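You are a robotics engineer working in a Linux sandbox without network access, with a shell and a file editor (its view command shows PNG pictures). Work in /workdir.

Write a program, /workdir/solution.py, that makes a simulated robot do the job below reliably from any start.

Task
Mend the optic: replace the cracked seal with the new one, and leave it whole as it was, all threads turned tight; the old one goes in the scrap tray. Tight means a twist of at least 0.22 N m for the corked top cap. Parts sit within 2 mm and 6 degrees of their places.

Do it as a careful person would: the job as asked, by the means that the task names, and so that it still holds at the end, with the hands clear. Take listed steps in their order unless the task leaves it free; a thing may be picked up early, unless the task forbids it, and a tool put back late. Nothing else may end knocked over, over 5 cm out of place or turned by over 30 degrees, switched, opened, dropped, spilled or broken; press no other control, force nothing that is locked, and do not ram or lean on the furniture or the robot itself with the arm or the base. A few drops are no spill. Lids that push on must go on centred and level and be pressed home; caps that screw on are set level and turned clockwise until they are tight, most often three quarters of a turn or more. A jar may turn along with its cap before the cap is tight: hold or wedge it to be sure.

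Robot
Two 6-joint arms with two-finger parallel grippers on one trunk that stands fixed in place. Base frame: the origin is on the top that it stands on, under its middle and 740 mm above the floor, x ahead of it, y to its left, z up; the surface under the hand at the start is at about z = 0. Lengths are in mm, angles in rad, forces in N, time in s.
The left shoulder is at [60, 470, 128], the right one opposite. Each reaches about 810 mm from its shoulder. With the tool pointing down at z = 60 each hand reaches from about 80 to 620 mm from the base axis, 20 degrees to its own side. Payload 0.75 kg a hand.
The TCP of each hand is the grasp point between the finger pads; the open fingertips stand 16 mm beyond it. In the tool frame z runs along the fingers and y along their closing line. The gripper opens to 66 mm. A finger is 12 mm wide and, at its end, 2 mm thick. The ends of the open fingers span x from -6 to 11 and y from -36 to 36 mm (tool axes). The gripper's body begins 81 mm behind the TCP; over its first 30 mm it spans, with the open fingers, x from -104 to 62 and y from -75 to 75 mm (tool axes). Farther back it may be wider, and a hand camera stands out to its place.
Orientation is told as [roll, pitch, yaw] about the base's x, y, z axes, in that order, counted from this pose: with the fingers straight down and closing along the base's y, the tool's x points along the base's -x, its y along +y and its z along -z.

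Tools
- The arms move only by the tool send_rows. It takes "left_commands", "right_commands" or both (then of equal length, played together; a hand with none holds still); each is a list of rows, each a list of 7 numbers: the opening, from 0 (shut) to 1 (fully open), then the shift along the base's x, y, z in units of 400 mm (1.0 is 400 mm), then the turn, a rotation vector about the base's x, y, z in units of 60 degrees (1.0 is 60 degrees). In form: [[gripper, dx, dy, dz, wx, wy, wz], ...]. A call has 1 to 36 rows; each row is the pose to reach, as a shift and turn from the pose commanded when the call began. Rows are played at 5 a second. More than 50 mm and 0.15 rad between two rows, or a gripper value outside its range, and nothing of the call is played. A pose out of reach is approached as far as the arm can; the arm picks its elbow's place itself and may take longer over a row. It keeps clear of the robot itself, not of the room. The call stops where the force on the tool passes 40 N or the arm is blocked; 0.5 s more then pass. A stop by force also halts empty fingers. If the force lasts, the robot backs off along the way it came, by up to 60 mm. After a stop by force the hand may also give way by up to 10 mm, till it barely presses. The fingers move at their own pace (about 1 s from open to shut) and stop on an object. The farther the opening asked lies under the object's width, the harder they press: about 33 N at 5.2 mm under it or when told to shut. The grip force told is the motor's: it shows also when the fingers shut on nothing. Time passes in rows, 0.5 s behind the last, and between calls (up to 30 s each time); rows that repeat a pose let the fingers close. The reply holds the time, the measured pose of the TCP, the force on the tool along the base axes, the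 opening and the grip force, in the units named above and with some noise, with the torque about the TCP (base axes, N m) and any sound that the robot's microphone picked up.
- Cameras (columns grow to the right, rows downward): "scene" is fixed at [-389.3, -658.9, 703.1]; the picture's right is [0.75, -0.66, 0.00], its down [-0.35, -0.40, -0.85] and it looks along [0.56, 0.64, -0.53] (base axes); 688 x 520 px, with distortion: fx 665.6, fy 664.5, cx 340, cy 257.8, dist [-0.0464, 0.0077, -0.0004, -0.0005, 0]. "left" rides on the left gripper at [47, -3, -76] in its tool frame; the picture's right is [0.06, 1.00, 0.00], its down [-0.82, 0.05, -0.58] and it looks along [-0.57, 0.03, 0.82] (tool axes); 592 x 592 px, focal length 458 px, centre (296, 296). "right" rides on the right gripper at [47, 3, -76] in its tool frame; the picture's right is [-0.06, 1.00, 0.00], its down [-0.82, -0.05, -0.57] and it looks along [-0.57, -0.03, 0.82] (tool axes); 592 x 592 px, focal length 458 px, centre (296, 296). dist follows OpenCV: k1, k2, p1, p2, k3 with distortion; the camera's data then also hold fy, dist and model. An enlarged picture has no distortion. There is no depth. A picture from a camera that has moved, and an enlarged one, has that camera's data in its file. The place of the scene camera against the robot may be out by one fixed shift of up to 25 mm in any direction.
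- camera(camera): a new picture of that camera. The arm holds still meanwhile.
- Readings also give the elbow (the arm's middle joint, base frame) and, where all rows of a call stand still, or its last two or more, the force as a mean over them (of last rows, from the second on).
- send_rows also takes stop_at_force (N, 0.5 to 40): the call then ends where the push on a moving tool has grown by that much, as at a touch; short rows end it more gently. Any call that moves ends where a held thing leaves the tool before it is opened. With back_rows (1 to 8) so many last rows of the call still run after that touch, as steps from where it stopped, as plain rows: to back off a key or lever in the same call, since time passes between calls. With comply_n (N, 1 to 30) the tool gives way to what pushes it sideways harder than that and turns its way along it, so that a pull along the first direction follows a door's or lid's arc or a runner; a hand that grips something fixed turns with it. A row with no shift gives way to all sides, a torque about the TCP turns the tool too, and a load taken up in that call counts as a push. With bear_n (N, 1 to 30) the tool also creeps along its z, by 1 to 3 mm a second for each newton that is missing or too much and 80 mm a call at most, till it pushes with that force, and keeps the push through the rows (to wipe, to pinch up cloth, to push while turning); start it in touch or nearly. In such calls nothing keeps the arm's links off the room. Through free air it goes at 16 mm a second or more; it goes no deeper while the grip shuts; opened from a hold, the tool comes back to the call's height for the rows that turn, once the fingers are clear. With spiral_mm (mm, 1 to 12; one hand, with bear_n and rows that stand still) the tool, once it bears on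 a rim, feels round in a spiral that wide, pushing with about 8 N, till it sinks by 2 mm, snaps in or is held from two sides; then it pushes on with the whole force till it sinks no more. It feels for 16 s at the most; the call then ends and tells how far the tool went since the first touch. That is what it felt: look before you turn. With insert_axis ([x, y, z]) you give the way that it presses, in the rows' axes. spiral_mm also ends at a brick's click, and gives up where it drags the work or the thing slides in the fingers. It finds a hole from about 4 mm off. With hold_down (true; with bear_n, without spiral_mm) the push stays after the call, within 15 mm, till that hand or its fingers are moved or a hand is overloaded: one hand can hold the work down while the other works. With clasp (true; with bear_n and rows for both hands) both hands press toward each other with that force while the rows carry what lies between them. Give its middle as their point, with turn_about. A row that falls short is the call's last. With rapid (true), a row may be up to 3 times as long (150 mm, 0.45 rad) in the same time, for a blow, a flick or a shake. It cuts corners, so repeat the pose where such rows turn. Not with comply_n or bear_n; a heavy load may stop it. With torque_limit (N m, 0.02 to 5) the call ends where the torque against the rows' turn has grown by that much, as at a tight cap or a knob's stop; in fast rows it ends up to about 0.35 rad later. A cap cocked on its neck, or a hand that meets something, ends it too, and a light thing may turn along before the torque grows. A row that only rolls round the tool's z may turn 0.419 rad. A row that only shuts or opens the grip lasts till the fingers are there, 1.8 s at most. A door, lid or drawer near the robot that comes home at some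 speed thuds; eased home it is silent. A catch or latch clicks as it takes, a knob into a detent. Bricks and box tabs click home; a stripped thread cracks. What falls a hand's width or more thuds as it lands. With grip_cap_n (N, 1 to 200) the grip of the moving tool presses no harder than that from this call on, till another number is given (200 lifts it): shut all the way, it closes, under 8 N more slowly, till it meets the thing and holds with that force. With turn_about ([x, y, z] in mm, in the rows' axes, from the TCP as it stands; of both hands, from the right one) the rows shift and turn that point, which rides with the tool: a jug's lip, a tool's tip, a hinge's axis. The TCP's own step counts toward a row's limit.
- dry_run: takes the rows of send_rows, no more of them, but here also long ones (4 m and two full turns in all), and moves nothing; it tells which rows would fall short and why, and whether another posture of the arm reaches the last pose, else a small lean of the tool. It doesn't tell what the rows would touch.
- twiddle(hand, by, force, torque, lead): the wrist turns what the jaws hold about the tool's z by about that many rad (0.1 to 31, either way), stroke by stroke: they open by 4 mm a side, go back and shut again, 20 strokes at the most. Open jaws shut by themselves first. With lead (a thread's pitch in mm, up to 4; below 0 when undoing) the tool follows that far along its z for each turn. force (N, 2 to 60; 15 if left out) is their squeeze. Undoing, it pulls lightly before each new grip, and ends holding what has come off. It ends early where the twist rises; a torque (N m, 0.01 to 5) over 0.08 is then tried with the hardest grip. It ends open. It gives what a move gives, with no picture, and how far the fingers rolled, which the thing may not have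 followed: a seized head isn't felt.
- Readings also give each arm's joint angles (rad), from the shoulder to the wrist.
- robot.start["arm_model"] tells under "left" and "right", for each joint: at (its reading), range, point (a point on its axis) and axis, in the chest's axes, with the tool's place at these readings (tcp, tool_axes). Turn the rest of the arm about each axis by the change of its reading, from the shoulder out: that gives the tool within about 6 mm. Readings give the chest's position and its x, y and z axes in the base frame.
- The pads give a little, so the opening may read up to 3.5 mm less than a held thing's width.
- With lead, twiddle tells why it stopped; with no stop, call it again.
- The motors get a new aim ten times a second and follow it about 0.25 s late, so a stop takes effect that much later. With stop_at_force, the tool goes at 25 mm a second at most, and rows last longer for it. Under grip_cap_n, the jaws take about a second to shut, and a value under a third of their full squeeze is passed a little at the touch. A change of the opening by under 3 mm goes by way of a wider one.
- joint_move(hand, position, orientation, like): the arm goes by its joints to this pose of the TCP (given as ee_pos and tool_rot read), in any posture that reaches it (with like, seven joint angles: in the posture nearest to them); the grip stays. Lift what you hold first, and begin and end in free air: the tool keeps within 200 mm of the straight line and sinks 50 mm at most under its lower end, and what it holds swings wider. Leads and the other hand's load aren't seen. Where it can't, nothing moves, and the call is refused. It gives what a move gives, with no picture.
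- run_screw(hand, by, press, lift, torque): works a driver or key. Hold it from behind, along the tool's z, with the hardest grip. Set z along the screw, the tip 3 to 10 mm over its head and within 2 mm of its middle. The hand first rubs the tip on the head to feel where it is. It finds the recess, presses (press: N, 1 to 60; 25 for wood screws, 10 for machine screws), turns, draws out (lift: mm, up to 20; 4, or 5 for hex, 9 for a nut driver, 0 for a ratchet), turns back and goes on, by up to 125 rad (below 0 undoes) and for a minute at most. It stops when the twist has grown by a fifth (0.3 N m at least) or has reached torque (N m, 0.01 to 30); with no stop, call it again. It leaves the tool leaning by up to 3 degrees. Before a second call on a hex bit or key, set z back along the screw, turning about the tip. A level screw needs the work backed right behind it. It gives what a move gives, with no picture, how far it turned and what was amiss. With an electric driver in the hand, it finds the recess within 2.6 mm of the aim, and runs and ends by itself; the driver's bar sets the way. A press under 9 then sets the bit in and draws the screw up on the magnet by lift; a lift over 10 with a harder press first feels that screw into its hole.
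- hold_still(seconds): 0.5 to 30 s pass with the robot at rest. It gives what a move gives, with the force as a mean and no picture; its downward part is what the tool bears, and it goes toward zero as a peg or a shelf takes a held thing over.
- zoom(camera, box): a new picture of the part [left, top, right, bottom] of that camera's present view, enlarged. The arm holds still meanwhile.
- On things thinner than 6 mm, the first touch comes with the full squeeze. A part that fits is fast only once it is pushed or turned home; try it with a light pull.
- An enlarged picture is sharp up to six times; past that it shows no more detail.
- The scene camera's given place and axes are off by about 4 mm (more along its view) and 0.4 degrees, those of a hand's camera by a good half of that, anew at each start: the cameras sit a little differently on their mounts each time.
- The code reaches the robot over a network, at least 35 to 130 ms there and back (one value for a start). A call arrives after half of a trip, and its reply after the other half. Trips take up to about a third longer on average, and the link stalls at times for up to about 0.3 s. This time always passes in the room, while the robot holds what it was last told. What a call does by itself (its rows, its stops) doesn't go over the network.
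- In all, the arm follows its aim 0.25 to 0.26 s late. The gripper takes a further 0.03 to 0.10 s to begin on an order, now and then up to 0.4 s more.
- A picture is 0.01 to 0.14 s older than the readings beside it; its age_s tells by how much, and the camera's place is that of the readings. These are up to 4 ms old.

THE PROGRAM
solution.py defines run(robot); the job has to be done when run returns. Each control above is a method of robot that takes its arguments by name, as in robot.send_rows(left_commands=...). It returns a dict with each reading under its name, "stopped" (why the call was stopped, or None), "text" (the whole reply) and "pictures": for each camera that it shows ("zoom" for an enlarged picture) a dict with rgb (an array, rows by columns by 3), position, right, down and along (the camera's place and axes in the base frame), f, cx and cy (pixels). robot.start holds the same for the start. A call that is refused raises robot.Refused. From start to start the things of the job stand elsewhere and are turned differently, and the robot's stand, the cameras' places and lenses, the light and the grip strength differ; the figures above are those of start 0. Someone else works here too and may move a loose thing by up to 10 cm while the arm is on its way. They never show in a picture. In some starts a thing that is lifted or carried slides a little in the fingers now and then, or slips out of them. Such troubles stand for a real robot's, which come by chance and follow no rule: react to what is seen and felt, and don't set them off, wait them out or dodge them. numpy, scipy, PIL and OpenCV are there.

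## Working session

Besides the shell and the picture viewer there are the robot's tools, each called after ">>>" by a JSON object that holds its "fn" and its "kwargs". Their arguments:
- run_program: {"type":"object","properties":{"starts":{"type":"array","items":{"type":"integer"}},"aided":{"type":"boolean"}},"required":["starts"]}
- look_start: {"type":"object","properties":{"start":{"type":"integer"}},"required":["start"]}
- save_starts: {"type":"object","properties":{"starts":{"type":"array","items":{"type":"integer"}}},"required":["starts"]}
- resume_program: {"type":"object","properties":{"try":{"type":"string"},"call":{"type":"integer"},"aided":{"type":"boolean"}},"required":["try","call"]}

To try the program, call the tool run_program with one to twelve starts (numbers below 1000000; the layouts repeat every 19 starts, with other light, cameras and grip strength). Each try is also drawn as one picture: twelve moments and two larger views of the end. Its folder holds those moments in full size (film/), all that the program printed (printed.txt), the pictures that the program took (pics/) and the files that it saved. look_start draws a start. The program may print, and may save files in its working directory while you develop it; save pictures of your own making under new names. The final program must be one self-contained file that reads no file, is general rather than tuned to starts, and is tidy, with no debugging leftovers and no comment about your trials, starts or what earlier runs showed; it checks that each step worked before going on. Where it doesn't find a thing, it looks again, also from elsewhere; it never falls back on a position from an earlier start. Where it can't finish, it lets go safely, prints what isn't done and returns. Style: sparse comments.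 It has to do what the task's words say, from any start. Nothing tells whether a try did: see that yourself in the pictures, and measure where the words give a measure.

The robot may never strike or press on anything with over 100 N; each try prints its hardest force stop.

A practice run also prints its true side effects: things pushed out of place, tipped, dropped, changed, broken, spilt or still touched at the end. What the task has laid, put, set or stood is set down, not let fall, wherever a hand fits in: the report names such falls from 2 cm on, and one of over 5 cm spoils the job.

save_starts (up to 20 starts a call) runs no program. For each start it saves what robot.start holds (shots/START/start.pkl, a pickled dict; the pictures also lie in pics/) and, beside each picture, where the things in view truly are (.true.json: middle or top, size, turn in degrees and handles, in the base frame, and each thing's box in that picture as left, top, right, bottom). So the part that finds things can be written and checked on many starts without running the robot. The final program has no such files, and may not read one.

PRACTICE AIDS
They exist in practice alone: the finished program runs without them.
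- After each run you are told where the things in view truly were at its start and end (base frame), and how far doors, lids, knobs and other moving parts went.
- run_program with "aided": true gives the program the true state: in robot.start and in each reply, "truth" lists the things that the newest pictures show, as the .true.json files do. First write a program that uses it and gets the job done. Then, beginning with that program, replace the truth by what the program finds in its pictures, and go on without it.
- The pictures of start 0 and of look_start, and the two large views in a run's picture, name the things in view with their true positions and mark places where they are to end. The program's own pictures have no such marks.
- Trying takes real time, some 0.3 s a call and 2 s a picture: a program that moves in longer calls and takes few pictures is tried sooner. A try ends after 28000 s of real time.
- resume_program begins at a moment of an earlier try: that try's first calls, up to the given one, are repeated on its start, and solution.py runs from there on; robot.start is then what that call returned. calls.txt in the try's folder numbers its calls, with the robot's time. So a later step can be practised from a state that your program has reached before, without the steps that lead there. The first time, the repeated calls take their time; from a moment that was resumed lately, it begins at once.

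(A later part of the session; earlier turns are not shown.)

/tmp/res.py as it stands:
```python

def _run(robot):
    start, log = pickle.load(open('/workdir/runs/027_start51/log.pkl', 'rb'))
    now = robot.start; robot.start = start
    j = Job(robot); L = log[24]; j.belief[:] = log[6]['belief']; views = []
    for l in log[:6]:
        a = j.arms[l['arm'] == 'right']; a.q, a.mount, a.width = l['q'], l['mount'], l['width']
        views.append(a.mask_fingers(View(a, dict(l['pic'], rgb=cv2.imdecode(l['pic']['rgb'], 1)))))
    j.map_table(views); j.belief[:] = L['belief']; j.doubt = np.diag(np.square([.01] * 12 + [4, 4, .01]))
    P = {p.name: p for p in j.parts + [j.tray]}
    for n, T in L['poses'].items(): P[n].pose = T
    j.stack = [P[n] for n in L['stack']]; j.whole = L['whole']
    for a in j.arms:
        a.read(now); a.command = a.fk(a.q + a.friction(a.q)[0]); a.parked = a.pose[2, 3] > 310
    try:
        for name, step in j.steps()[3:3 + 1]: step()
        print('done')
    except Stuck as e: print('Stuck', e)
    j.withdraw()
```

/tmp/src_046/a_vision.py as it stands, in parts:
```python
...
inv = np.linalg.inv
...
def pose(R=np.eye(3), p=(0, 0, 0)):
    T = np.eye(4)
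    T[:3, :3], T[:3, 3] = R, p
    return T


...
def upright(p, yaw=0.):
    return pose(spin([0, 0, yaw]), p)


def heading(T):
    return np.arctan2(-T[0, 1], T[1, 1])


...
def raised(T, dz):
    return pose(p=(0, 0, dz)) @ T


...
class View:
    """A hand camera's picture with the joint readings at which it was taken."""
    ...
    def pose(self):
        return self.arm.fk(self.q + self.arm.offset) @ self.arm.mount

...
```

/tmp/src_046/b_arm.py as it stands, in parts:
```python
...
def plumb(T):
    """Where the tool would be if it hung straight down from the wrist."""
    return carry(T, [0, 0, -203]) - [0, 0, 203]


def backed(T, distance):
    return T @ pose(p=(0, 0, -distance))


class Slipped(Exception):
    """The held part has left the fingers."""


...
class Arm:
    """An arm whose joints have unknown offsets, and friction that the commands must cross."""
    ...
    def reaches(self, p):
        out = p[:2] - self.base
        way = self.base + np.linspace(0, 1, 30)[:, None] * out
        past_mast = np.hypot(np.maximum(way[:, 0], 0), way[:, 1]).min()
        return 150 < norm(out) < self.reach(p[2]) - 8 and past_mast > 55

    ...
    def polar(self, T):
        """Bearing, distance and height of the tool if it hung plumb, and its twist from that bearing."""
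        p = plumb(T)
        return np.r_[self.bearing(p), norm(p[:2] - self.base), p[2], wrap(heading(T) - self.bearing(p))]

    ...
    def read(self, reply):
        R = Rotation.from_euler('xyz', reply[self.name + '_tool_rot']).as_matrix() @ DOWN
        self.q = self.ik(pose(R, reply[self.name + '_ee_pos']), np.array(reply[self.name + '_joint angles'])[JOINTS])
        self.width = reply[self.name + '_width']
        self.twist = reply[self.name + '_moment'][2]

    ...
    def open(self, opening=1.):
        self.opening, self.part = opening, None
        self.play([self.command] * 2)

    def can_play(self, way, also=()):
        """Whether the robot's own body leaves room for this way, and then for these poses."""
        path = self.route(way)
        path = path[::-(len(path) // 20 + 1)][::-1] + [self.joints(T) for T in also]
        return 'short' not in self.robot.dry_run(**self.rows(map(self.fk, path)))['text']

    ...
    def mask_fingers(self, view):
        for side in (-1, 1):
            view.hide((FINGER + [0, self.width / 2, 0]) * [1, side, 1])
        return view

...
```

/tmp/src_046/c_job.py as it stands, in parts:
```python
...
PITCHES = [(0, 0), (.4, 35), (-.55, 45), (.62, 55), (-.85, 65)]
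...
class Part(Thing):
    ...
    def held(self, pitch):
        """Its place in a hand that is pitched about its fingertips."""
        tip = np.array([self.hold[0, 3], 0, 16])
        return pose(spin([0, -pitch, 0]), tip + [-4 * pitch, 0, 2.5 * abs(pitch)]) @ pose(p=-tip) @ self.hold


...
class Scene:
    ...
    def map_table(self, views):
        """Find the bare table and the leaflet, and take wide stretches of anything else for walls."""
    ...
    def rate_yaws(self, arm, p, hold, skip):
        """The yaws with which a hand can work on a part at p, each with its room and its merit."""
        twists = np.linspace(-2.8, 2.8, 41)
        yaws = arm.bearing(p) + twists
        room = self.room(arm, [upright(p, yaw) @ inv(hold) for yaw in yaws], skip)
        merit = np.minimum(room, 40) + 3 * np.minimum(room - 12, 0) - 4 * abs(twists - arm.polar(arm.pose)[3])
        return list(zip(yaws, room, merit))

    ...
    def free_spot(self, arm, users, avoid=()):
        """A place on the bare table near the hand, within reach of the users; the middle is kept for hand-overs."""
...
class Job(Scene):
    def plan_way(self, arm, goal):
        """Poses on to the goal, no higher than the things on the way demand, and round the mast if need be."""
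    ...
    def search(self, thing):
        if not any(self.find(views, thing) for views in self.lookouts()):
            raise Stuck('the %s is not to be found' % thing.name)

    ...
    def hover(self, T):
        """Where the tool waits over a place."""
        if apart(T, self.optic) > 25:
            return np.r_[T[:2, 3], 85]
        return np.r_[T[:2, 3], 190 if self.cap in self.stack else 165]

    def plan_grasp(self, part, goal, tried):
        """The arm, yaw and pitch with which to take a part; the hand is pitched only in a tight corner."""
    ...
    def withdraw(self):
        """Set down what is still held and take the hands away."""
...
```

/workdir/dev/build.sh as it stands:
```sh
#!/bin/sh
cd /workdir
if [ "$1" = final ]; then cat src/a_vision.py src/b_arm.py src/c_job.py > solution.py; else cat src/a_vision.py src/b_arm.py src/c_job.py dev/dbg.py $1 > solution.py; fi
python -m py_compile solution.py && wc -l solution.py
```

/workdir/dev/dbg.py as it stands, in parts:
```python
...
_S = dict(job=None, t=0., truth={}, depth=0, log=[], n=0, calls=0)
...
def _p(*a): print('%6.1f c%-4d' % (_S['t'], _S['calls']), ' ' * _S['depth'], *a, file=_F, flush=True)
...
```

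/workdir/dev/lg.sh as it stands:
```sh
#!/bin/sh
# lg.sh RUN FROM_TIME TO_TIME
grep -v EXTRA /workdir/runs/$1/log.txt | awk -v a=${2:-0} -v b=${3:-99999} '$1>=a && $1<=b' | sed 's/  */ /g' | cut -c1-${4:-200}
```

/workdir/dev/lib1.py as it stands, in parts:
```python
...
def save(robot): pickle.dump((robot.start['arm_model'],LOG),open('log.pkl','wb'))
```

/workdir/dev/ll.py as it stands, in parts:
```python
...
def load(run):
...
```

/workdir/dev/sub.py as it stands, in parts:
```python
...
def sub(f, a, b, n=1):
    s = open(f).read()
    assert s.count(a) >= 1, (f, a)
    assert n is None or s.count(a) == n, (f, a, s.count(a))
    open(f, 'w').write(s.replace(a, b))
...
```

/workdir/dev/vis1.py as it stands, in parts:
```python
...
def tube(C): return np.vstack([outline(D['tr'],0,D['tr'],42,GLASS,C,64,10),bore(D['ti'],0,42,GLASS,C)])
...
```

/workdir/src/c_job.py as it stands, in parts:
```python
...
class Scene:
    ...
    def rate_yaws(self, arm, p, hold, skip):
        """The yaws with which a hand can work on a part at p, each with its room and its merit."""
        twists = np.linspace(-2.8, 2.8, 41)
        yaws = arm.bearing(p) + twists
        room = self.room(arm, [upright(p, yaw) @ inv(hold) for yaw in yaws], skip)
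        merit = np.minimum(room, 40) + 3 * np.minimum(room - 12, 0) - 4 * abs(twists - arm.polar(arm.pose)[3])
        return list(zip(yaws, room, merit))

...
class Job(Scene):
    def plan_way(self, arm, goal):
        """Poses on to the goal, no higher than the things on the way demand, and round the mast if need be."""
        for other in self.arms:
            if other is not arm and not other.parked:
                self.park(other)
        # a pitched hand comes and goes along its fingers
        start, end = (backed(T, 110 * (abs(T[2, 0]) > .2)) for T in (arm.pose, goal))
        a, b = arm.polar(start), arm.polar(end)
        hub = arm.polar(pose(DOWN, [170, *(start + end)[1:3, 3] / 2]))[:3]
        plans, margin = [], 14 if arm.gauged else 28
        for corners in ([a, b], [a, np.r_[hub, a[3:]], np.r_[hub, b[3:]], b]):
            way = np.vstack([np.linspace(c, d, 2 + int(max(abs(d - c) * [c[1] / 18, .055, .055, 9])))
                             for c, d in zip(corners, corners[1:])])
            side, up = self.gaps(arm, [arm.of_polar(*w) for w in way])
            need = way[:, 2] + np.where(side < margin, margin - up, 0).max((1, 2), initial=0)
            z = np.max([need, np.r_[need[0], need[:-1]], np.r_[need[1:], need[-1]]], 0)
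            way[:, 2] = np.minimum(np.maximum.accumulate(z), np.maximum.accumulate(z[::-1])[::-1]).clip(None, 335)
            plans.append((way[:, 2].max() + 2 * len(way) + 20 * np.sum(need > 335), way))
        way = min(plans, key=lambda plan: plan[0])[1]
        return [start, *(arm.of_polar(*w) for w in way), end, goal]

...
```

```bash
cd /workdir && python - <<'E'
from PIL import Image
p='runs/047_start3002/pics/'
ims=[Image.open(p+n+'.png') for n in ('236_right','239_right','244_right','258_right','260_right','262_right')]
W=Image.new('RGB',(1350,900))
for k,i in enumerate(ims): W.paste(i.resize((450,450)),((k%3)*450,(k//3)*450))
W.save('/tmp/m.png')
E
```

```text
(no output)
```

View /tmp/m.png

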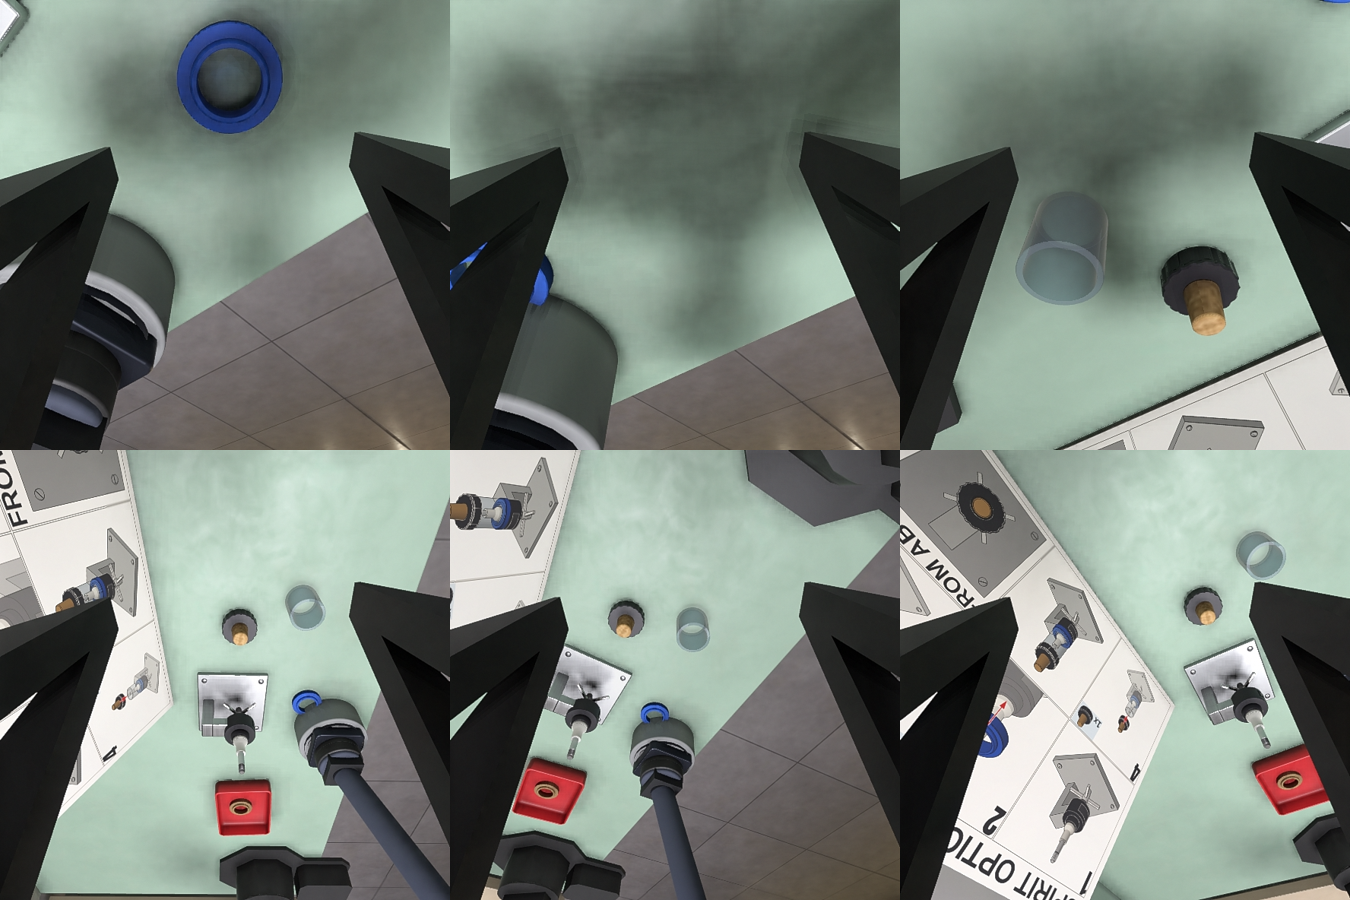

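```bash
cd /workdir && cat dev/res.sh; echo ----; cat dev/drop.py; echo ----; cat dev/sub.py; echo ---; cat dev/sm.py; ls runs/048_start3002; ls runs | tail -5
```

```text
#!/bin/sh
# res.sh RUN LOOK FIRST_STEP LAST_STEP : dev build that restores the state at that look; resume at the call it prints
cd /workdir
cat > /tmp/res.py <<X

def _run(robot):
    start, log = pickle.load(open('/workdir/runs/$1/log.pkl', 'rb'))
    now = robot.start; robot.start = start
    j = Job(robot); L = log[$2]; j.belief[:] = log[6]['belief']; views = []
    for l in log[:6]:
        a = j.arms[l['arm'] == 'right']; a.q, a.mount, a.width = l['q'], l['mount'], l['width']
        views.append(a.mask_fingers(View(a, dict(l['pic'], rgb=cv2.imdecode(l['pic']['rgb'], 1)))))
    j.map_table(views); j.belief[:] = L['belief']; j.doubt = np.diag(np.square([.01] * 12 + [4, 4, .01]))
    P = {p.name: p for p in j.parts + [j.tray]}
    for n, T in L['poses'].items(): P[n].pose = T
    j.stack = [P[n] for n in L['stack']]; j.whole = L['whole']
    for a in j.arms:
        a.read(now); a.command = a.fk(a.q + a.friction(a.q)[0]); a.parked = a.pose[2, 3] > 310
    try:
        for name, step in j.steps()[$3:$4 + 1]: step()
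        print('done')
    except Stuck as e: print('Stuck', e)
    j.withdraw()
X
dev/build.sh /tmp/res.py
python - <<Y
import pickle; print('call', pickle.load(open('/workdir/runs/$1/log.pkl','rb'))[1][$2]['call'])
Y
----

_PL = {}
_play0 = Arm.play
def _play(s, poses, **k):
    j = _S['job']
    if not _PL:
        key = int(abs(s.robot.start['left_ee_pos'][0]) * 10) % 1000
        _PL['todo'] = None
    if _PL['todo'] is None and j.new.pose is not None:
        x = j.new.pose[0, 3]
        _PL['todo'] = ([('cracked seal', 'stem'), ('new seal', 'way'), ('tube', 'low'), ('cap', 'low')] if x < 60 else
                       [('tube', 'stem'), ('cracked seal', 'way'), ('new seal', 'top'), ('cap', 'top')] if x < 150 else
                       [('cap', 'way'), ('tube', 'way')])
    if s.part and _PL['todo'] and s.opening == 0 and _PL['todo'][0][0] == s.part.name:
        kind = _PL['todo'][0][1]; P = s.pose @ s.in_hand; d = apart(P, j.optic); far = apart(poses[-1], s.pose) > 60
        cut = {'stem': d < 10 and len(poses) > 5, 'way': far, 'low': far and d > 50, 'top': d < 10 and P[2, 3] > 135}[kind]
        if cut:
            _PL['todo'].pop(0); n = {'stem': 3, 'way': len(poses) // 2, 'low': 0, 'top': 0}[kind]
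            if n: _play0(s, poses[:n])
            part, s.part = s.part, None; s.opening = 1.; _play0(s, [s.command] * 2); s.opening = 0.; _p('DROP', part.name, kind, (s.pose @ s.in_hand)[:3, 3]); s.part = part
            return _play0(s, [s.command] * 3)
    return _play0(s, poses, **k)
Arm.play = _play
----
A, B, C, D = ['/workdir/' + f for f in ('src/a_vision.py', 'src/b_arm.py', 'src/c_job.py', 'dev/dbg.py')]
def sub(f, a, b, n=1):
    s = open(f).read()
    assert s.count(a) >= 1, (f, a)
    assert n is None or s.count(a) == n, (f, a, s.count(a))
    open(f, 'w').write(s.replace(a, b))
def block(f, a, b, new):
    s = open(f).read(); i = s.index(a); j = s.index(b, i + 1) if b else len(s)
    open(f, 'w').write(s[:i] + new + s[j:])
---
import sys,re,glob
for d in sorted(glob.glob('/workdir/runs/%s_start*'%sys.argv[1]), key=lambda d:int(d.split('start')[1])):
    L=open(d+'/log.txt').read().splitlines(); out=[]
    for l in L:
        w=l.split()
        if len(w)<3: continue
        t=int(float(w[0])); k=w[2]
        if k=='bring': out.append('| %s@%d'%(w[3],t))
        elif k in('search','recover'): out.append('%s@%d'%(k.upper(),t))
        elif k=='STOPPED' and 'torque grew' not in l: out.append('STOP@%d'%t)
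        elif k in('=take','=seat','=is_seated','=lay','=scrap','=screw_on','=tighten') and w[3]=='False': out.append('%s-F@%d'%(k[1:],t))
        elif k=='learn': out.append('REJ@%d'%t)
        elif k=='take': out.append(w[3][0].upper())
        elif k=='=creep' and w[3]=='False' and cur=='seat': out.append('.')
        elif k=='=roll': mz=w[w.index('Mz')+1]
        elif k=='=tighten': out.append('Mz'+mz)
        if k in ('seat','take','lay','unscrew'): cur=k
        if k=='=seat': cur=''
    print(d.split('start')[1], '(%d)'%(int(d.split('start')[1])%19), ' '.join(out), 'end', t)
calls.txt
film
film.png
log.pkl
log.txt
pics
printed.txt
solution.py
047_start3016
047_start3018
047_start3019
047_start3020
048_start3002
```

```bash
cd /workdir && dev/res.sh 048_start3002 23 4 6 && sed -i "s|    try:\n        for name|XX|" /tmp/res.py && python - <<'E'
s=open('/tmp/res.py').read()
s=s.replace("    try:\n        for name","    j.cap.pose = upright([147, -166.5, 0]); j.tube.pose = upright([72, -200.5, 0]); j.old.pose = upright([127, 217, 4])\n    try:\n        j.search(j.new)\n        for name")
s+='''
_pw = Job.plan_way
def _pw2(s, arm, goal):
    w = _pw(s, arm, goal)
    if _S.get('show') and abs(goal[2, 0]) > .2:
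        for T in w: _p('   way', T[:3, 3], 'z', T[:3, 2] * 10, 'yaw %d' % np.degrees(heading(T)))
    return w
Job.plan_way = _pw2
_tk = Job.take
def _tk2(s, *a):
    _S['show'] = True
    try: return _tk(s, *a)
    finally: _S['show'] = False
Job.take = _tk2
_pl = Arm.play
def _pl2(s, *a, **k):
    r = _pl(s, *a, **k)
    if not r: _p('CUT', s.pose[:3, 3], s.pose[:3, 2] * 10, np.degrees(s.q), _S['reply']['text'][:700].replace('\\n', ' | '))
    return r
Arm.play = _pl2
'''
open('/tmp/res3002.py','w').write(s)
E
dev/build.sh /tmp/res3002.py
```

```text
1364 solution.py
call 191
1386 solution.py
```

>>> {"fn": "resume_program", "kwargs": {"try": "047_start3002", "call": 225, "aided": true}}

```text
start 3002: the program ran to its end; ended at 454 s after 22 calls; force stops 1, the hardest at 40 N; side effects: none; picture: runs/049_start3002/film.png
truly, at the start (base frame, mm): seal middle [32.0, -137.0, 6.0], turned -40.0 degrees; sight tube middle [140.0, -40.0, 99.0], turned -90.0 degrees; corked top cap middle [140.0, -40.0, 140.0], turned -90.0 degrees; cracked seal middle [140.0, -40.0, 76.0], turned -90.0 degrees; scrap tray top [120.0, 210.0, 4.0], turned -86.0 degrees; leaflet middle [349.0, -240.0, 133.0], turned -85.0 degrees; scrap tray middle [120.0, 210.0, 14.0], turned -86.0 degrees
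truly, at the end (base frame, mm): seal middle [38.0, -44.0, 6.0], turned -44.0 degrees; sight tube middle [69.0, -203.0, 21.0], turned -74.0 degrees; corked top cap middle [143.0, -169.0, 20.0], turned 28.0 degrees; cracked seal middle [124.0, 214.0, 10.0], turned -174.0 degrees; scrap tray top [120.0, 210.0, 4.0], turned -86.0 degrees; leaflet middle [349.0, -240.0, 133.0], turned -85.0 degrees; scrap tray middle [120.0, 210.0, 14.0], turned -86.0 degrees
Stuck the way of the right arm is blocked
```

```bash
cd /workdir && dev/lg.sh 049_start3002 0 9999 900
```

```text
 0.0 c0 search new seal
 413.6 c2 =look L0 [] hand[170.8 330.7 329.3] optic[143. -36.6] 
 416.4 c4 =look L1 [] hand[168.9 329.5 329.8] optic[143. -36.6] 
 419.9 c6 =look L2 [] hand[170.5 330.3 331. ] optic[143. -36.6] 
 422.5 c8 =look L3 [] hand[ 168.5 -331.2 331.4] optic[143. -36.6] 
 425.2 c10 =look L4 [] hand[ 169.7 -330.2 330.2] optic[143. -36.6] 
 428.7 c12 =look L5 [] hand[ 169.8 -330. 329.9] optic[143. -36.6] 
 428.7 c12 =find True new seal [0.0, 0.74, 0.74, 0.54, 0.51, 0.33] [ 42.1 -40.1 3.7] t0.0 TRUE[ 38. -44. 6.] t0
 428.7 c12 =search 
 428.7 c12 bring new seal 
 428.7 c13 =can_play False right hand would fall short: row 29 (row 29: the arm would meet the robot's body; short by 4.0 mm and 0.0 rad; another posture of the arm reaches the 
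 428.7 c14 =can_play True every row is in reach
 428.7 c14 =plan_grasp right yaw 148 pitch -0.55
 428.7 c14 take right new seal 2.591992624109497 -0.55
 428.7 c14 way [ 169.7 -329.9 330.4] z [ 0. 0. -10.] yaw 65
 428.7 c14 way [ 169.4 -330.5 330.4] z [ 0. 0. -10.] yaw 65
 428.7 c14 way [ 176.5 -315.2 330.4] z [ 0. 0. -10.] yaw 73
 428.7 c14 way [ 183.1 -299.5 313. ] z [ 0. 0. -10.] yaw 80
 428.7 c14 way [ 189.1 -283.5 295.6] z [ 0. 0. -10.] yaw 88
 428.7 c14 way [ 194.5 -267.1 278.1] z [ 0. 0. -10.] yaw 95
 428.7 c14 way [ 199.3 -250.5 260.7] z [ 0. 0. -10.] yaw 103
 428.7 c14 way [ 203.5 -233.7 243.3] z [ 0. 0. -10.] yaw 110
 428.7 c14 way [ 207. -216.6 225.9] z [ 0. 0. -10.] yaw 118
 428.7 c14 way [ 210. -199.2 208.5] z [ 0. 0. -10.] yaw 125
 428.7 c14 way [ 212.3 -181.6 191.1] z [ 0. 0. -10.] yaw 133
 428.7 c14 way [ 213.9 -163.9 173.7] z [ 0. 0. -10.] yaw 141
 428.7 c14 way [ 214.9 -146. 156.3] z [ 0. 0. -10.] yaw 148
 428.7 c14 way [124.4 -90.5 168.8] z [-4.5 2.7 -8.5] yaw 148
 428.7 c14 way [ 75.4 -60.5 75. ] z [-4.5 2.7 -8.5] yaw 148
 439.4 c16 STOPPED stopped in row 15 (right hand): the force on the tool passed its limit at 40 N (the readings are from after the stop); the commanded pose is now the measured one
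 439.4 c16 CUT [ 89.9 -70.4 93. ] [-4.4 2.8 -8.6] [ 71.1 8.9 111.9 35. 59.1 -93.2] time: 439.4 | left_ee_pos: [170.3, 326.4, 332.6] | left_tool_rot: [-0.002, -0.012, -1.197] | left_wrist_force: [-0.2, -1.4, 2.6] | left_moment: [0.22, 0.18, 0.05] | left_width: 65.9 | left_finger_force: 0.0 | left_joint angles: [0.911, -0.522, 0.0, 1.702, 0.005, 1.953, -0.286] | left_elbow: [-0.4, 547.8, 419.4] | right_ee_pos: [90.0, -79.0, 88.9] | right_tool_rot: [0.056, -0.52, 2.531] | right_wrist_force: [-3.4, -6.9, 1.8] | right_moment: [0.26, -0.27, -0.3] | right_width: 65.3 | right_finger_force: 0.2 | right_joint angles: [1.241, 0.155, 0.0, 1.951, 0.609, 1.031, -1.625] | right_elbow: [92.8, -369.3, 414.0] | right joints allow a turn about the tool's z of: [4.538, -1.396] | chest position: [-0.2, 0.0, 127.9] | chest axes: [[
 439.4 c16 withdraw
 450.1 c20 =travel right [ 170. -330. 330.] yaw 94 miss [0.2 1.3 4.5]
 453.6 c22 dq [-0.3 -0.4 0.6 -0.4 0.1 2.5 0.1 -0. -0.4 1.6 -1.4 -1.6]
```

View /workdir/runs/049_start3002/film.png

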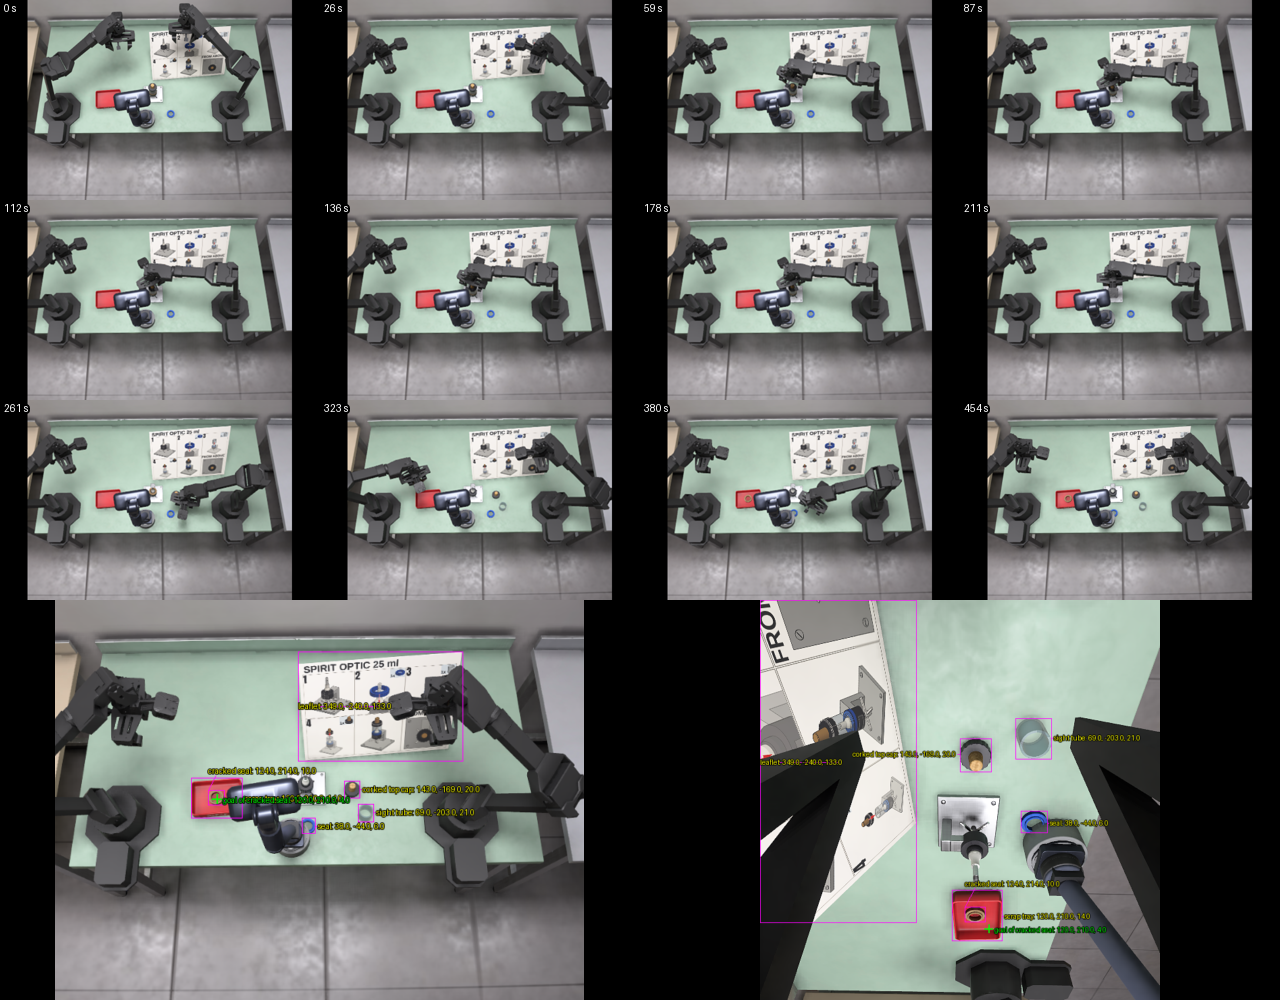

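```bash
cd /workdir && cat > dev/off.py <<'E'
import pickle, sys
exec(''.join(open('/workdir/src/'+f).read() for f in ('a_vision.py','b_arm.py','c_job.py')))
np.set_printoptions(precision=1, suppress=True, linewidth=200)
class R:
    Refused = RuntimeError
def restore(run, k):
    start, log = pickle.load(open('/workdir/runs/%s/log.pkl' % run, 'rb'))
    r = R(); r.start = start
    j = Job(r); L = log[k]; j.belief[:] = log[6]['belief']; views = []
    for l in log[:6]:
        a = j.arms[l['arm'] == 'right']; a.q, a.mount, a.width = l['q'], l['mount'], l['width']
        views.append(a.mask_fingers(View(a, dict(l['pic'], rgb=cv2.imdecode(l['pic']['rgb'], 1)))))
    j.map_table(views); j.belief[:] = L['belief']
    P = {p.name: p for p in j.parts + [j.tray]}
    for n, T in L['poses'].items(): P[n].pose = T
    j.stack = [P[n] for n in L['stack']]; j.whole = L['whole']
    for a in j.arms: a.parked = True
    return j
E
cat > /tmp/o1.py <<'E'
exec(open('/workdir/dev/off.py').read())
j = restore('048_start3002', 23)
j.cap.pose = upright([147, -166.5, 0]); j.tube.pose = upright([72, -200.5, 0]); j.old.pose = upright([127, 217, 4]); j.new.pose = upright([42, -40, 0])
part = j.new; p = part.pose[:3, 3]
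for arm in j.arms:
  for pitch, cost in PITCHES:
    out = []
    for yaw, room, merit in j.rate_yaws(arm, p, part.held(pitch), [part]):
        hand = upright(p, yaw) @ inv(part.held(pitch))
        if room > -15 and arm.reaches(plumb(backed(hand, 68))):
            rr = j.room(arm, [backed(hand, d) for d in range(0, 190, 15)], [part])
            out.append('%d:%d/%d' % (np.degrees(yaw), room, rr.min()))
    print(arm.name, pitch, ' '.join(out))
E
python /tmp/o1.py; grep -l "pitch -\?0\.[1-9]" runs/*/log.txt
```

```text
left 0 
left 0.4 -236:-13/-21 -27:0/-10 -19:-3/-7 -11:-11/-20 -3:-11/-11 4:-13/-13
left -0.55 -196:-5/-11 -180:-10/-12 -172:-14/-19
left 0.62 -228:-9/-27 -3:-13/-13 4:-11/-11
left -0.85 -180:-12/-16
right 0 
right 0.4 -68:0/-3 -60:-5/-5 -43:-9/-20 -35:0/-9 -27:0/-10 -19:-3/-7 -11:-11/-20 -3:-11/-11 4:-12/-12
right -0.55 84:-14/-14 92:-9/-9 100:-4/-4 108:0/0 116:-2/-5 124:-10/-10 140:-6/-14 148:0/-12 156:2/-18 164:-6/-12 180:-9/-11
right 0.62 -68:-1/-1 -60:-8/-8 -52:-7/-16 -35:-8/-16 -27:-9/-16 -19:-7/-15 -3:-13/-13 4:-11/-11
right -0.85 84:-13/-13 92:-8/-8 100:-3/-3 108:1/1 116:0/0 124:-12/-12 132:-14/-19 140:-13/-13 148:-12/-20 156:-14/-21 164:-8/-15 180:-11/-15
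runs/029_start51/log.txt
runs/040_start50/log.txt
runs/041_start51/log.txt
runs/043_start78/log.txt
runs/049_start3002/log.txt
```

```bash
cd /workdir && python - <<'E'
s=open('/tmp/res3002.py').read()
a=s.index("    try:\n        j.search"); b=s.index("    j.withdraw()\n")+len("    j.withdraw()\n")
s=s[:a]+'''
    import re
    j.new.pose = upright([42, -40, 0]); part = j.new; p = part.pose[:3, 3]; arm = j.arms[1]
    for pitch, yaws in ((-.55, (92, 100, 108, 116, 124, 132, 140, 148)), (-.85, (92, 100, 108, 116, 124, 132)), (.4, (-76, -68, -60, -52)), (.62, (-76, -68, -60, -52))):
        for yaw in yaws:
            hand = upright(p, np.radians(yaw)) @ inv(part.held(pitch)); out = []
            for op in (1., .8, 0.):
                arm.opening = op
                ok = arm.can_play(j.plan_way(arm, backed(hand, 68)), [backed(hand, 25), backed(hand, -3)])
                out.append('ok' if ok else ','.join(re.findall(r'short by ([\\d.]+)', _S['reply']['text'])))
            print(pitch, yaw, out)
'''+s[b:]
open('/tmp/res3002b.py','w').write(s)
E
dev/build.sh /tmp/res3002b.py
```

```text
1391 solution.py
```

>>> {"fn": "resume_program", "kwargs": {"try": "047_start3002", "call": 225, "aided": true}}

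```text
start 3002: the program ran to its end; ended at 434 s after 66 calls; force stops 0; side effects: none; picture: runs/050_start3002/film.png
truly, at the start (base frame, mm): seal middle [32.0, -137.0, 6.0], turned -40.0 degrees; sight tube middle [140.0, -40.0, 99.0], turned -90.0 degrees; corked top cap middle [140.0, -40.0, 140.0], turned -90.0 degrees; cracked seal middle [140.0, -40.0, 76.0], turned -90.0 degrees; scrap tray top [120.0, 210.0, 4.0], turned -86.0 degrees; leaflet middle [349.0, -240.0, 133.0], turned -85.0 degrees; scrap tray middle [120.0, 210.0, 14.0], turned -86.0 degrees
truly, at the end (base frame, mm): seal middle [38.0, -44.0, 6.0], turned -44.0 degrees; sight tube middle [69.0, -203.0, 21.0], turned -74.0 degrees; corked top cap middle [143.0, -169.0, 20.0], turned 28.0 degrees; cracked seal middle [124.0, 214.0, 10.0], turned -174.0 degrees; scrap tray top [120.0, 210.0, 4.0], turned -86.0 degrees; leaflet middle [349.0, -240.0, 133.0], turned -85.0 degrees; scrap tray middle [120.0, 210.0, 14.0], turned -86.0 degrees
-0.55 92 ['26.0', '26.0', '26.0']
-0.55 100 ['11.0', '11.0', '11.0']
-0.55 108 ['ok', 'ok', 'ok']
-0.55 116 ['ok', 'ok', 'ok']
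-0.55 124 ['ok', 'ok', 'ok']
-0.55 132 ['ok', 'ok', 'ok']
-0.55 140 ['ok', 'ok', 'ok']
-0.55 148 ['ok', 'ok', 'ok']
-0.85 92 ['9.0', '9.0', '9.0']
-0.85 100 ['ok', 'ok', 'ok']
-0.85 108 ['ok', 'ok', 'ok']
-0.85 116 ['ok', 'ok', 'ok']
-0.85 124 ['ok', 'ok', 'ok']
-0.85 132 ['ok', 'ok', 'ok']
0.4 -76 ['ok', 'ok', 'ok']
0.4 -68 ['ok', 'ok', 'ok']
0.4 -60 ['ok', 'ok', 'ok']
0.4 -52 ['ok', 'ok', 'ok']
0.62 -76 ['ok', 'ok', 'ok']
0.62 -68 ['ok', 'ok', 'ok']
0.62 -60 ['ok', 'ok', 'ok']
0.62 -52 ['ok', 'ok', 'ok']
```

```bash
cd /workdir && python - <<'E'
import sys; sys.path.insert(0,'dev')
from sub import *
sub(B, '''class Slipped(Exception):''', '''def pitched(T):
    return abs(T[2, 0]) > .2


class Slipped(Exception):''')
sub(C, '''        room = self.room(arm, [upright(p, yaw) @ inv(hold) for yaw in yaws], skip)
        merit =''', '''        hands = [upright(p, yaw) @ inv(hold) for yaw in yaws]
        way_in = range(0, 190, 15) if pitched(hands[0]) else [0]
        room = np.min([self.room(arm, [backed(hand, back) for hand in hands], skip) for back in way_in], 0)
        merit =''')
sub(C, '''        # a pitched hand comes and goes along its fingers
        start, end = (backed(T, 110 * (abs(T[2, 0]) > .2)) for T in (arm.pose, goal))
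        a, b = arm.polar(start), arm.polar(end)
''', '''        # a pitched hand comes and goes along its fingers, and tilts high above the table
        start, end = (backed(T, 110 * pitched(T)) for T in (arm.pose, goal))
        a, b = (arm.polar(raised(T, 90 * pitched(T))) for T in (start, end))
''')
E
cat > /tmp/o2.py <<'E'
exec(open('/workdir/dev/off.py').read())
import time
j = restore('048_start3002', 23)
j.cap.pose = upright([147, -166.5, 0]); j.tube.pose = upright([72, -200.5, 0]); j.old.pose = upright([127, 217, 4]); j.new.pose = upright([42, -40, 0])
Arm.can_play = lambda *a: True
t=time.process_time(); tried=[]
for k in range(6):
    a, yaw, pitch = j.plan_grasp(j.new, j.hover(j.optic), tried); print(a.name, np.degrees(yaw), pitch)
print((time.process_time()-t)/6)
a.part = j.new; a.in_hand = j.new.held(-.55)
t=time.process_time(); print(j.free_spot(a, [a]), time.process_time()-t)
E
python /tmp/o2.py; dev/build.sh /tmp/res3002.py
```

```text
right 108.41324369447423 -0.55
right 108.41324369447423 -0.55
right -68.0577572058193 0.4
right 108.41324369447423 -0.85
right 108.41324369447423 -0.55
right -68.0577572058193 0.4
1.7950134761666667
[ 196. -276.    0.] 8.672015175
1392 solution.py
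```

>>> {"fn": "resume_program", "kwargs": {"try": "047_start3002", "call": 225, "aided": true}}

```text
start 3002: the program ran to its end; ended at 762 s after 193 calls; force stops 0; side effects: none; picture: runs/051_start3002/film.png
truly, at the start (base frame, mm): seal middle [32.0, -137.0, 6.0], turned -40.0 degrees; sight tube middle [140.0, -40.0, 99.0], turned -90.0 degrees; corked top cap middle [140.0, -40.0, 140.0], turned -90.0 degrees; cracked seal middle [140.0, -40.0, 76.0], turned -90.0 degrees; scrap tray top [120.0, 210.0, 4.0], turned -86.0 degrees; leaflet middle [349.0, -240.0, 133.0], turned -85.0 degrees; scrap tray middle [120.0, 210.0, 14.0], turned -86.0 degrees
truly, at the end (base frame, mm): seal middle [140.0, -40.0, 75.0], turned -1.0 degrees; sight tube middle [141.0, -40.0, 99.0], turned -66.0 degrees; corked top cap middle [140.0, -40.0, 140.0], turned -41.0 degrees; cracked seal middle [124.0, 214.0, 10.0], turned -174.0 degrees; scrap tray top [120.0, 210.0, 4.0], turned -86.0 degrees; leaflet middle [349.0, -240.0, 133.0], turned -85.0 degrees; scrap tray middle [120.0, 210.0, 14.0], turned -86.0 degrees
done
```

```bash
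cd /workdir && dev/lg.sh 051_start3002 425 560 175 | grep -v " way " | head -90; python dev/sm.py 051; for r in 029_start51 040_start50 041_start51; do echo $r; grep -n "pitch -\?0\.[1-9]" runs/$r/log.txt | head -4; done
```

```text
 428.0 c12 =look L5 [] hand[ 169.9 -330. 330. ] optic[143. -36.6] 
 428.0 c12 =find True new seal [0.0, 0.74, 0.74, 0.55, 0.52, 0.32] [ 42.1 -40.7 3.6] t0.0 TRUE[ 38. -44. 6.] t0
 428.0 c12 =search 
 428.0 c12 bring new seal 
 428.0 c13 =can_play False right hand would fall short: row 18, 19, 20, 21, 22, 23, 24, 25, 26, 27 (row 18: the arm would meet the robot's body; short by 25.0 mm and 0.0 rad; 
 428.0 c14 =can_play False right hand would fall short: row 18, 19, 20, 21, 22, 23, 24, 25, 26, 27 (row 18: the arm would meet the robot's body; short by 31.0 mm and 0.0 rad; 
 428.0 c15 =can_play True every row is in reach
 428.0 c15 =plan_grasp right yaw 108 pitch -0.55
 428.0 c15 take right new seal 1.8919883544970386 -0.55
 438.8 c17 =travel right [ 54.4 -77.8 75. ] yaw 108 miss [ 0.2 0.9 -2. ]
 438.8 c18 =look L6 [] hand[ 54.6 -76.9 73.1] optic[143. -36.6] 
 438.8 c18 =find True new seal [0.71, 0.71] [ 39.4 -40.1 5.7] t0.0 TRUE[ 38. -44. 6.] t0
 438.8 c18 =sight True 
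 440.5 c19 =goto True [-1. 1.1 -0.7 0. 0.1 -0.3]
 442.7 c20 =goto True [ 0.2 -0.1 -1.2 -0. -0. -0. ]
 442.7 c21 =look L7 [] hand[ 43.2 -51.5 31.1] optic[143. -36.6] 
 442.7 c21 =find True new seal [0.7, 0.7] [ 39.8 -40.1 5.9] t0.0 TRUE[ 38. -44. 6.] t0
 442.7 c21 =sight True 
 444.0 c22 CUT [ 43.1 -48.4 32.7] [-1.6 5.1 -8.5] [ 87.1 9.5 125.9 35.9 19.4 -52.8] time: 444.0 | left_ee_pos: [170.4, 326.6, 333.0] | left_tool_rot: [-0.005, -0.01, -1.197] |
 444.0 c22 =goto False [ 2. -7.8 12.9 -0.9 0. -0.1]
 450.9 c28 =creep True to 19.8 at [ 42.4 -49.6 20.3] 
 453.0 c29 =close w 40.0
 454.9 c31 =look L8 [0.47] hand[ 45.4 -57.6 46.6] optic[143. -36.6] held[ 3.5 -0. 22.3] t31.5 -> [ 42.5 -49.5 31.2] t0.3 TRUE[ 40. -50. 29.] t21
 454.9 c31 =take True 
 454.9 c31 lay_aside right
 454.9 c31 lay right [ 136. -240. 0.]
 481.7 c35 =travel right [ 142.2 -246. 45.8] yaw 135 miss [0.6 1.9 1.5]
 481.7 c36 =look L9 [0.16] hand[ 142.8 -244.2 47.3] optic[143. -36.6] held[ 3.5 -0. 22.3] t31.5 -> [ 136.7 -238.1 32. ] t0.3 TRUE[ 130. -240. 29.] t32
 484.1 c37 =goto True [ 1.3 -0.2 12.5 -0.1 0.2 -0. ]
 491.1 c43 =creep False to 5.8 at [ 144.8 -244.5 19.7] [ 138.4 -238.4 4.5] t0.6 TRUE[ 131. -240. 6.] t0
 497.0 c46 =lay True 
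 497.0 c47 =look L10 [] hand[ 143.6 -245.3 84.2] optic[143. -36.6] 
 497.0 c47 =find True new seal [0.99] [ 135.1 -236. 5.7] t0.0 TRUE[ 131. -240. 6.] t0
 497.0 c47 =sight True 
 497.0 c47 =lay_aside True 
 497.0 c48 =can_play True every row is in reach
 497.0 c48 =plan_grasp right yaw 112 pitch 0.00
 497.0 c48 take right new seal 1.9594552386215753 0
 509.6 c51 =travel right [ 133.6 -232.3 85. ] yaw 112 miss [ 0.4 -1. -0.8]
 509.6 c52 =look L11 [] hand[ 134. -233.3 84.2] optic[143. -36.6] 
 509.6 c52 =find True new seal [0.96] [ 135. -235.8 5.5] t0.0 TRUE[ 131. -240. 6.] t0
 509.6 c52 =sight True 
 511.3 c53 =goto True [-0.4 0.1 0.1 -0. -0.1 0.2]
 513.4 c54 =goto True [-0.2 0.2 12.7 0.1 0.4 -0.1]
 513.4 c55 =look L12 [] hand[ 134.9 -226.9 30. ] optic[143. -36.6] 
 513.4 c55 =find True new seal [0.99] [ 134.5 -235.2 6. ] t0.0 TRUE[ 131. -240. 6.] t0
 513.4 c55 =sight True 
 513.4 c55 =goto True [ 0.3 0.4 12.1 0.4 0.4 -0.3]
 519.4 c60 =creep True to 17.8 at [ 132.7 -230.2 17.5] 
 521.5 c61 =close w 41.9
 523.3 c63 =look L13 [0.95] hand[ 133.7 -228.8 43.1] optic[143. -36.6] held[ 5.5 -0. 17.2] t1.2 -> [ 135.7 -233.6 31.3] t0.5 TRUE[ 132. -238. 31.] t0
 523.3 c63 =take True 
 523.3 c63 fit_on right
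 523.3 c63 seat right 2.0810895339255437 70
 523.3 c63 approach right 
 529.5 c65 =travel right [140.5 -32.2 217.3] yaw 119 miss [-0.3 0.6 -4.5]
 529.5 c66 =look L14 [0.9, 0.96] hand[141.5 -32.2 213.5] optic[142.8 -36.7] held[ 5.4 -0. 17.3] t1.1 -> [144. -36.7 201.6] t0.4 TRUE[141. -40. 201.] t0
 532.1 c67 =travel right [140.5 -32.2 162.3] yaw 119 miss [-0.5 -0.8 -0.8]
 532.1 c68 =look L15 [0.5, 0.12, 0.54, 0.45, 0.49, 0.32] hand[140.1 -33. 161.3] optic[142.9 -36.4] held[ 5.5 -0. 17.3] t1.2 -> [142.5 -37.4 149.4] t0.3 TRUE[140. -41. 149.] t1
 532.1 c68 =approach 
 532.1 c68 =goto True [-0.3 -1. 0.9 -0.2 0.3 0.1]
 539.1 c71 =creep True to 102.4 at [141.1 -32. 103.1] [143.7 -36.3 91.1] t0.9 TRUE[141. -40. 90.] t1
 539.1 c71 =goto True [ 0.7 -0.5 6.7 -0. -0.2 -0.1]
 539.1 c72 =look L16 [0.96, 0.47, 0.48] hand[141.1 -32. 103.1] optic[142.9 -36.4] held[ 5.5 -0. 17.3] t1.5 -> [143.7 -36.3 91.1] t0.7 TRUE[141. -40. 90.] t1
 541.0 c73 =goto True [-0. -0.2 7. -0.4 -0.2 -0.2]
 547.9 c79 =creep False to 79.4 at [140. -32.1 88.3] [142.5 -36.8 76.4] t1.2 TRUE[140. -40. 76.] t1
 547.9 c80 =look L17 [0.93, 0.33, 0.38] hand[140. -32.1 88.3] optic[142.9 -36.4] held[ 5.5 -0.1 17.3] t1.7 -> [142.6 -36.7 76.5] t1.3 TRUE[140. -40. 76.] t1
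 547.9 c80 =seat True 
 550.7 c81 is_seated right new seal 1.5
 552.6 c83 =look L18 [0.77] hand[140.2 -32.1 121.5] optic[143. -37.1] 
 552.6 c83 =sight True new seal [0.81] off[-0.3 -0.1 0.2] [142.7 -37.1 75.7] t1.3 TRUE[140. -40. 76.] t0
 552.6 c83 =is_seated True 
 552.6 c83 =fit_on True 
 552.6 c83 bring tube 
 552.6 c83 =plan_grasp right yaw 183 pitch 0.00
 552.6 c83 take right tube 3.205558195152797 0
3002 (0) SEARCH@0 | new@428 R R . | tube@552 R . | cap@597 R . Mz0.62 end 761
029_start51
59: 367.0 c38     =plan_grasp  left yaw 44 pitch 0.30
104: 404.6 c67     =plan_grasp  left yaw 43 pitch 0.30
125: 439.8 c88     =plan_grasp  left yaw 43 pitch 0.30
145: 481.5 c112    =plan_grasp  left yaw 43 pitch 0.30
040_start50
197: 358.8 c107    =plan_grasp  right yaw 126 pitch 0.62
041_start51
65: 367.8 c41     =plan_grasp  left yaw 42 pitch 0.62
```

```bash
cd /workdir && python - <<'E'
import sys; sys.path.insert(0,'dev')
from sub import *
sub(C, "range(0, 190, 15) if", "range(0, 190, 25) if")
E
grep -h "sight tube middle" -r runs/046*/printed.txt 2>/dev/null | head -2; for r in runs/046_* runs/045_*; do echo $r $(grep -m1 "=find_optic" $r/log.txt | sed 's/.*\] \[\(.*\)\] dq.*/\1/'); done; nproc
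```

```text
runs/046_start2015 130.7 53. 0.
runs/046_start2016 139.1 -41. 0.
runs/046_start2018 129. -38.9 -0.
runs/046_start2020 136. -40.6 -0.
runs/046_start2022 124.4 -38.5 -0.
runs/046_start2023 159. 36.5 3.1
runs/046_start2024 134.1 -36.8 -0.
runs/046_start2026 138.7 -43.3 0.
runs/046_start2027 135.3 -94.5 0.
runs/046_start2028 148.8 -40.4 0.
runs/046_start2029 135.8 11.7 -0.
runs/046_start2031 134.4 -40.3 -0.
runs/045_start1007 133.8 -47.5 -0.
runs/045_start1014 14.3 97.2 -3.2
runs/045_start1029 160.6 43.6 3.1
runs/045_start1042 83.6 -86.9 0.
runs/045_start1061 82.5 -89.2 0.
runs/045_start1075 136.2 -86. -0.
runs/045_start1094 137.2 -86.7 -0.
runs/045_start1099 84.2 -88.2 -0.
runs/045_start1126 138.4 54.3 0.
runs/045_start1139 141.3 7.7 -0.
runs/045_start1158 145.1 -19.5 -0.
runs/045_start1162 161.5 41. 3.1
2
```

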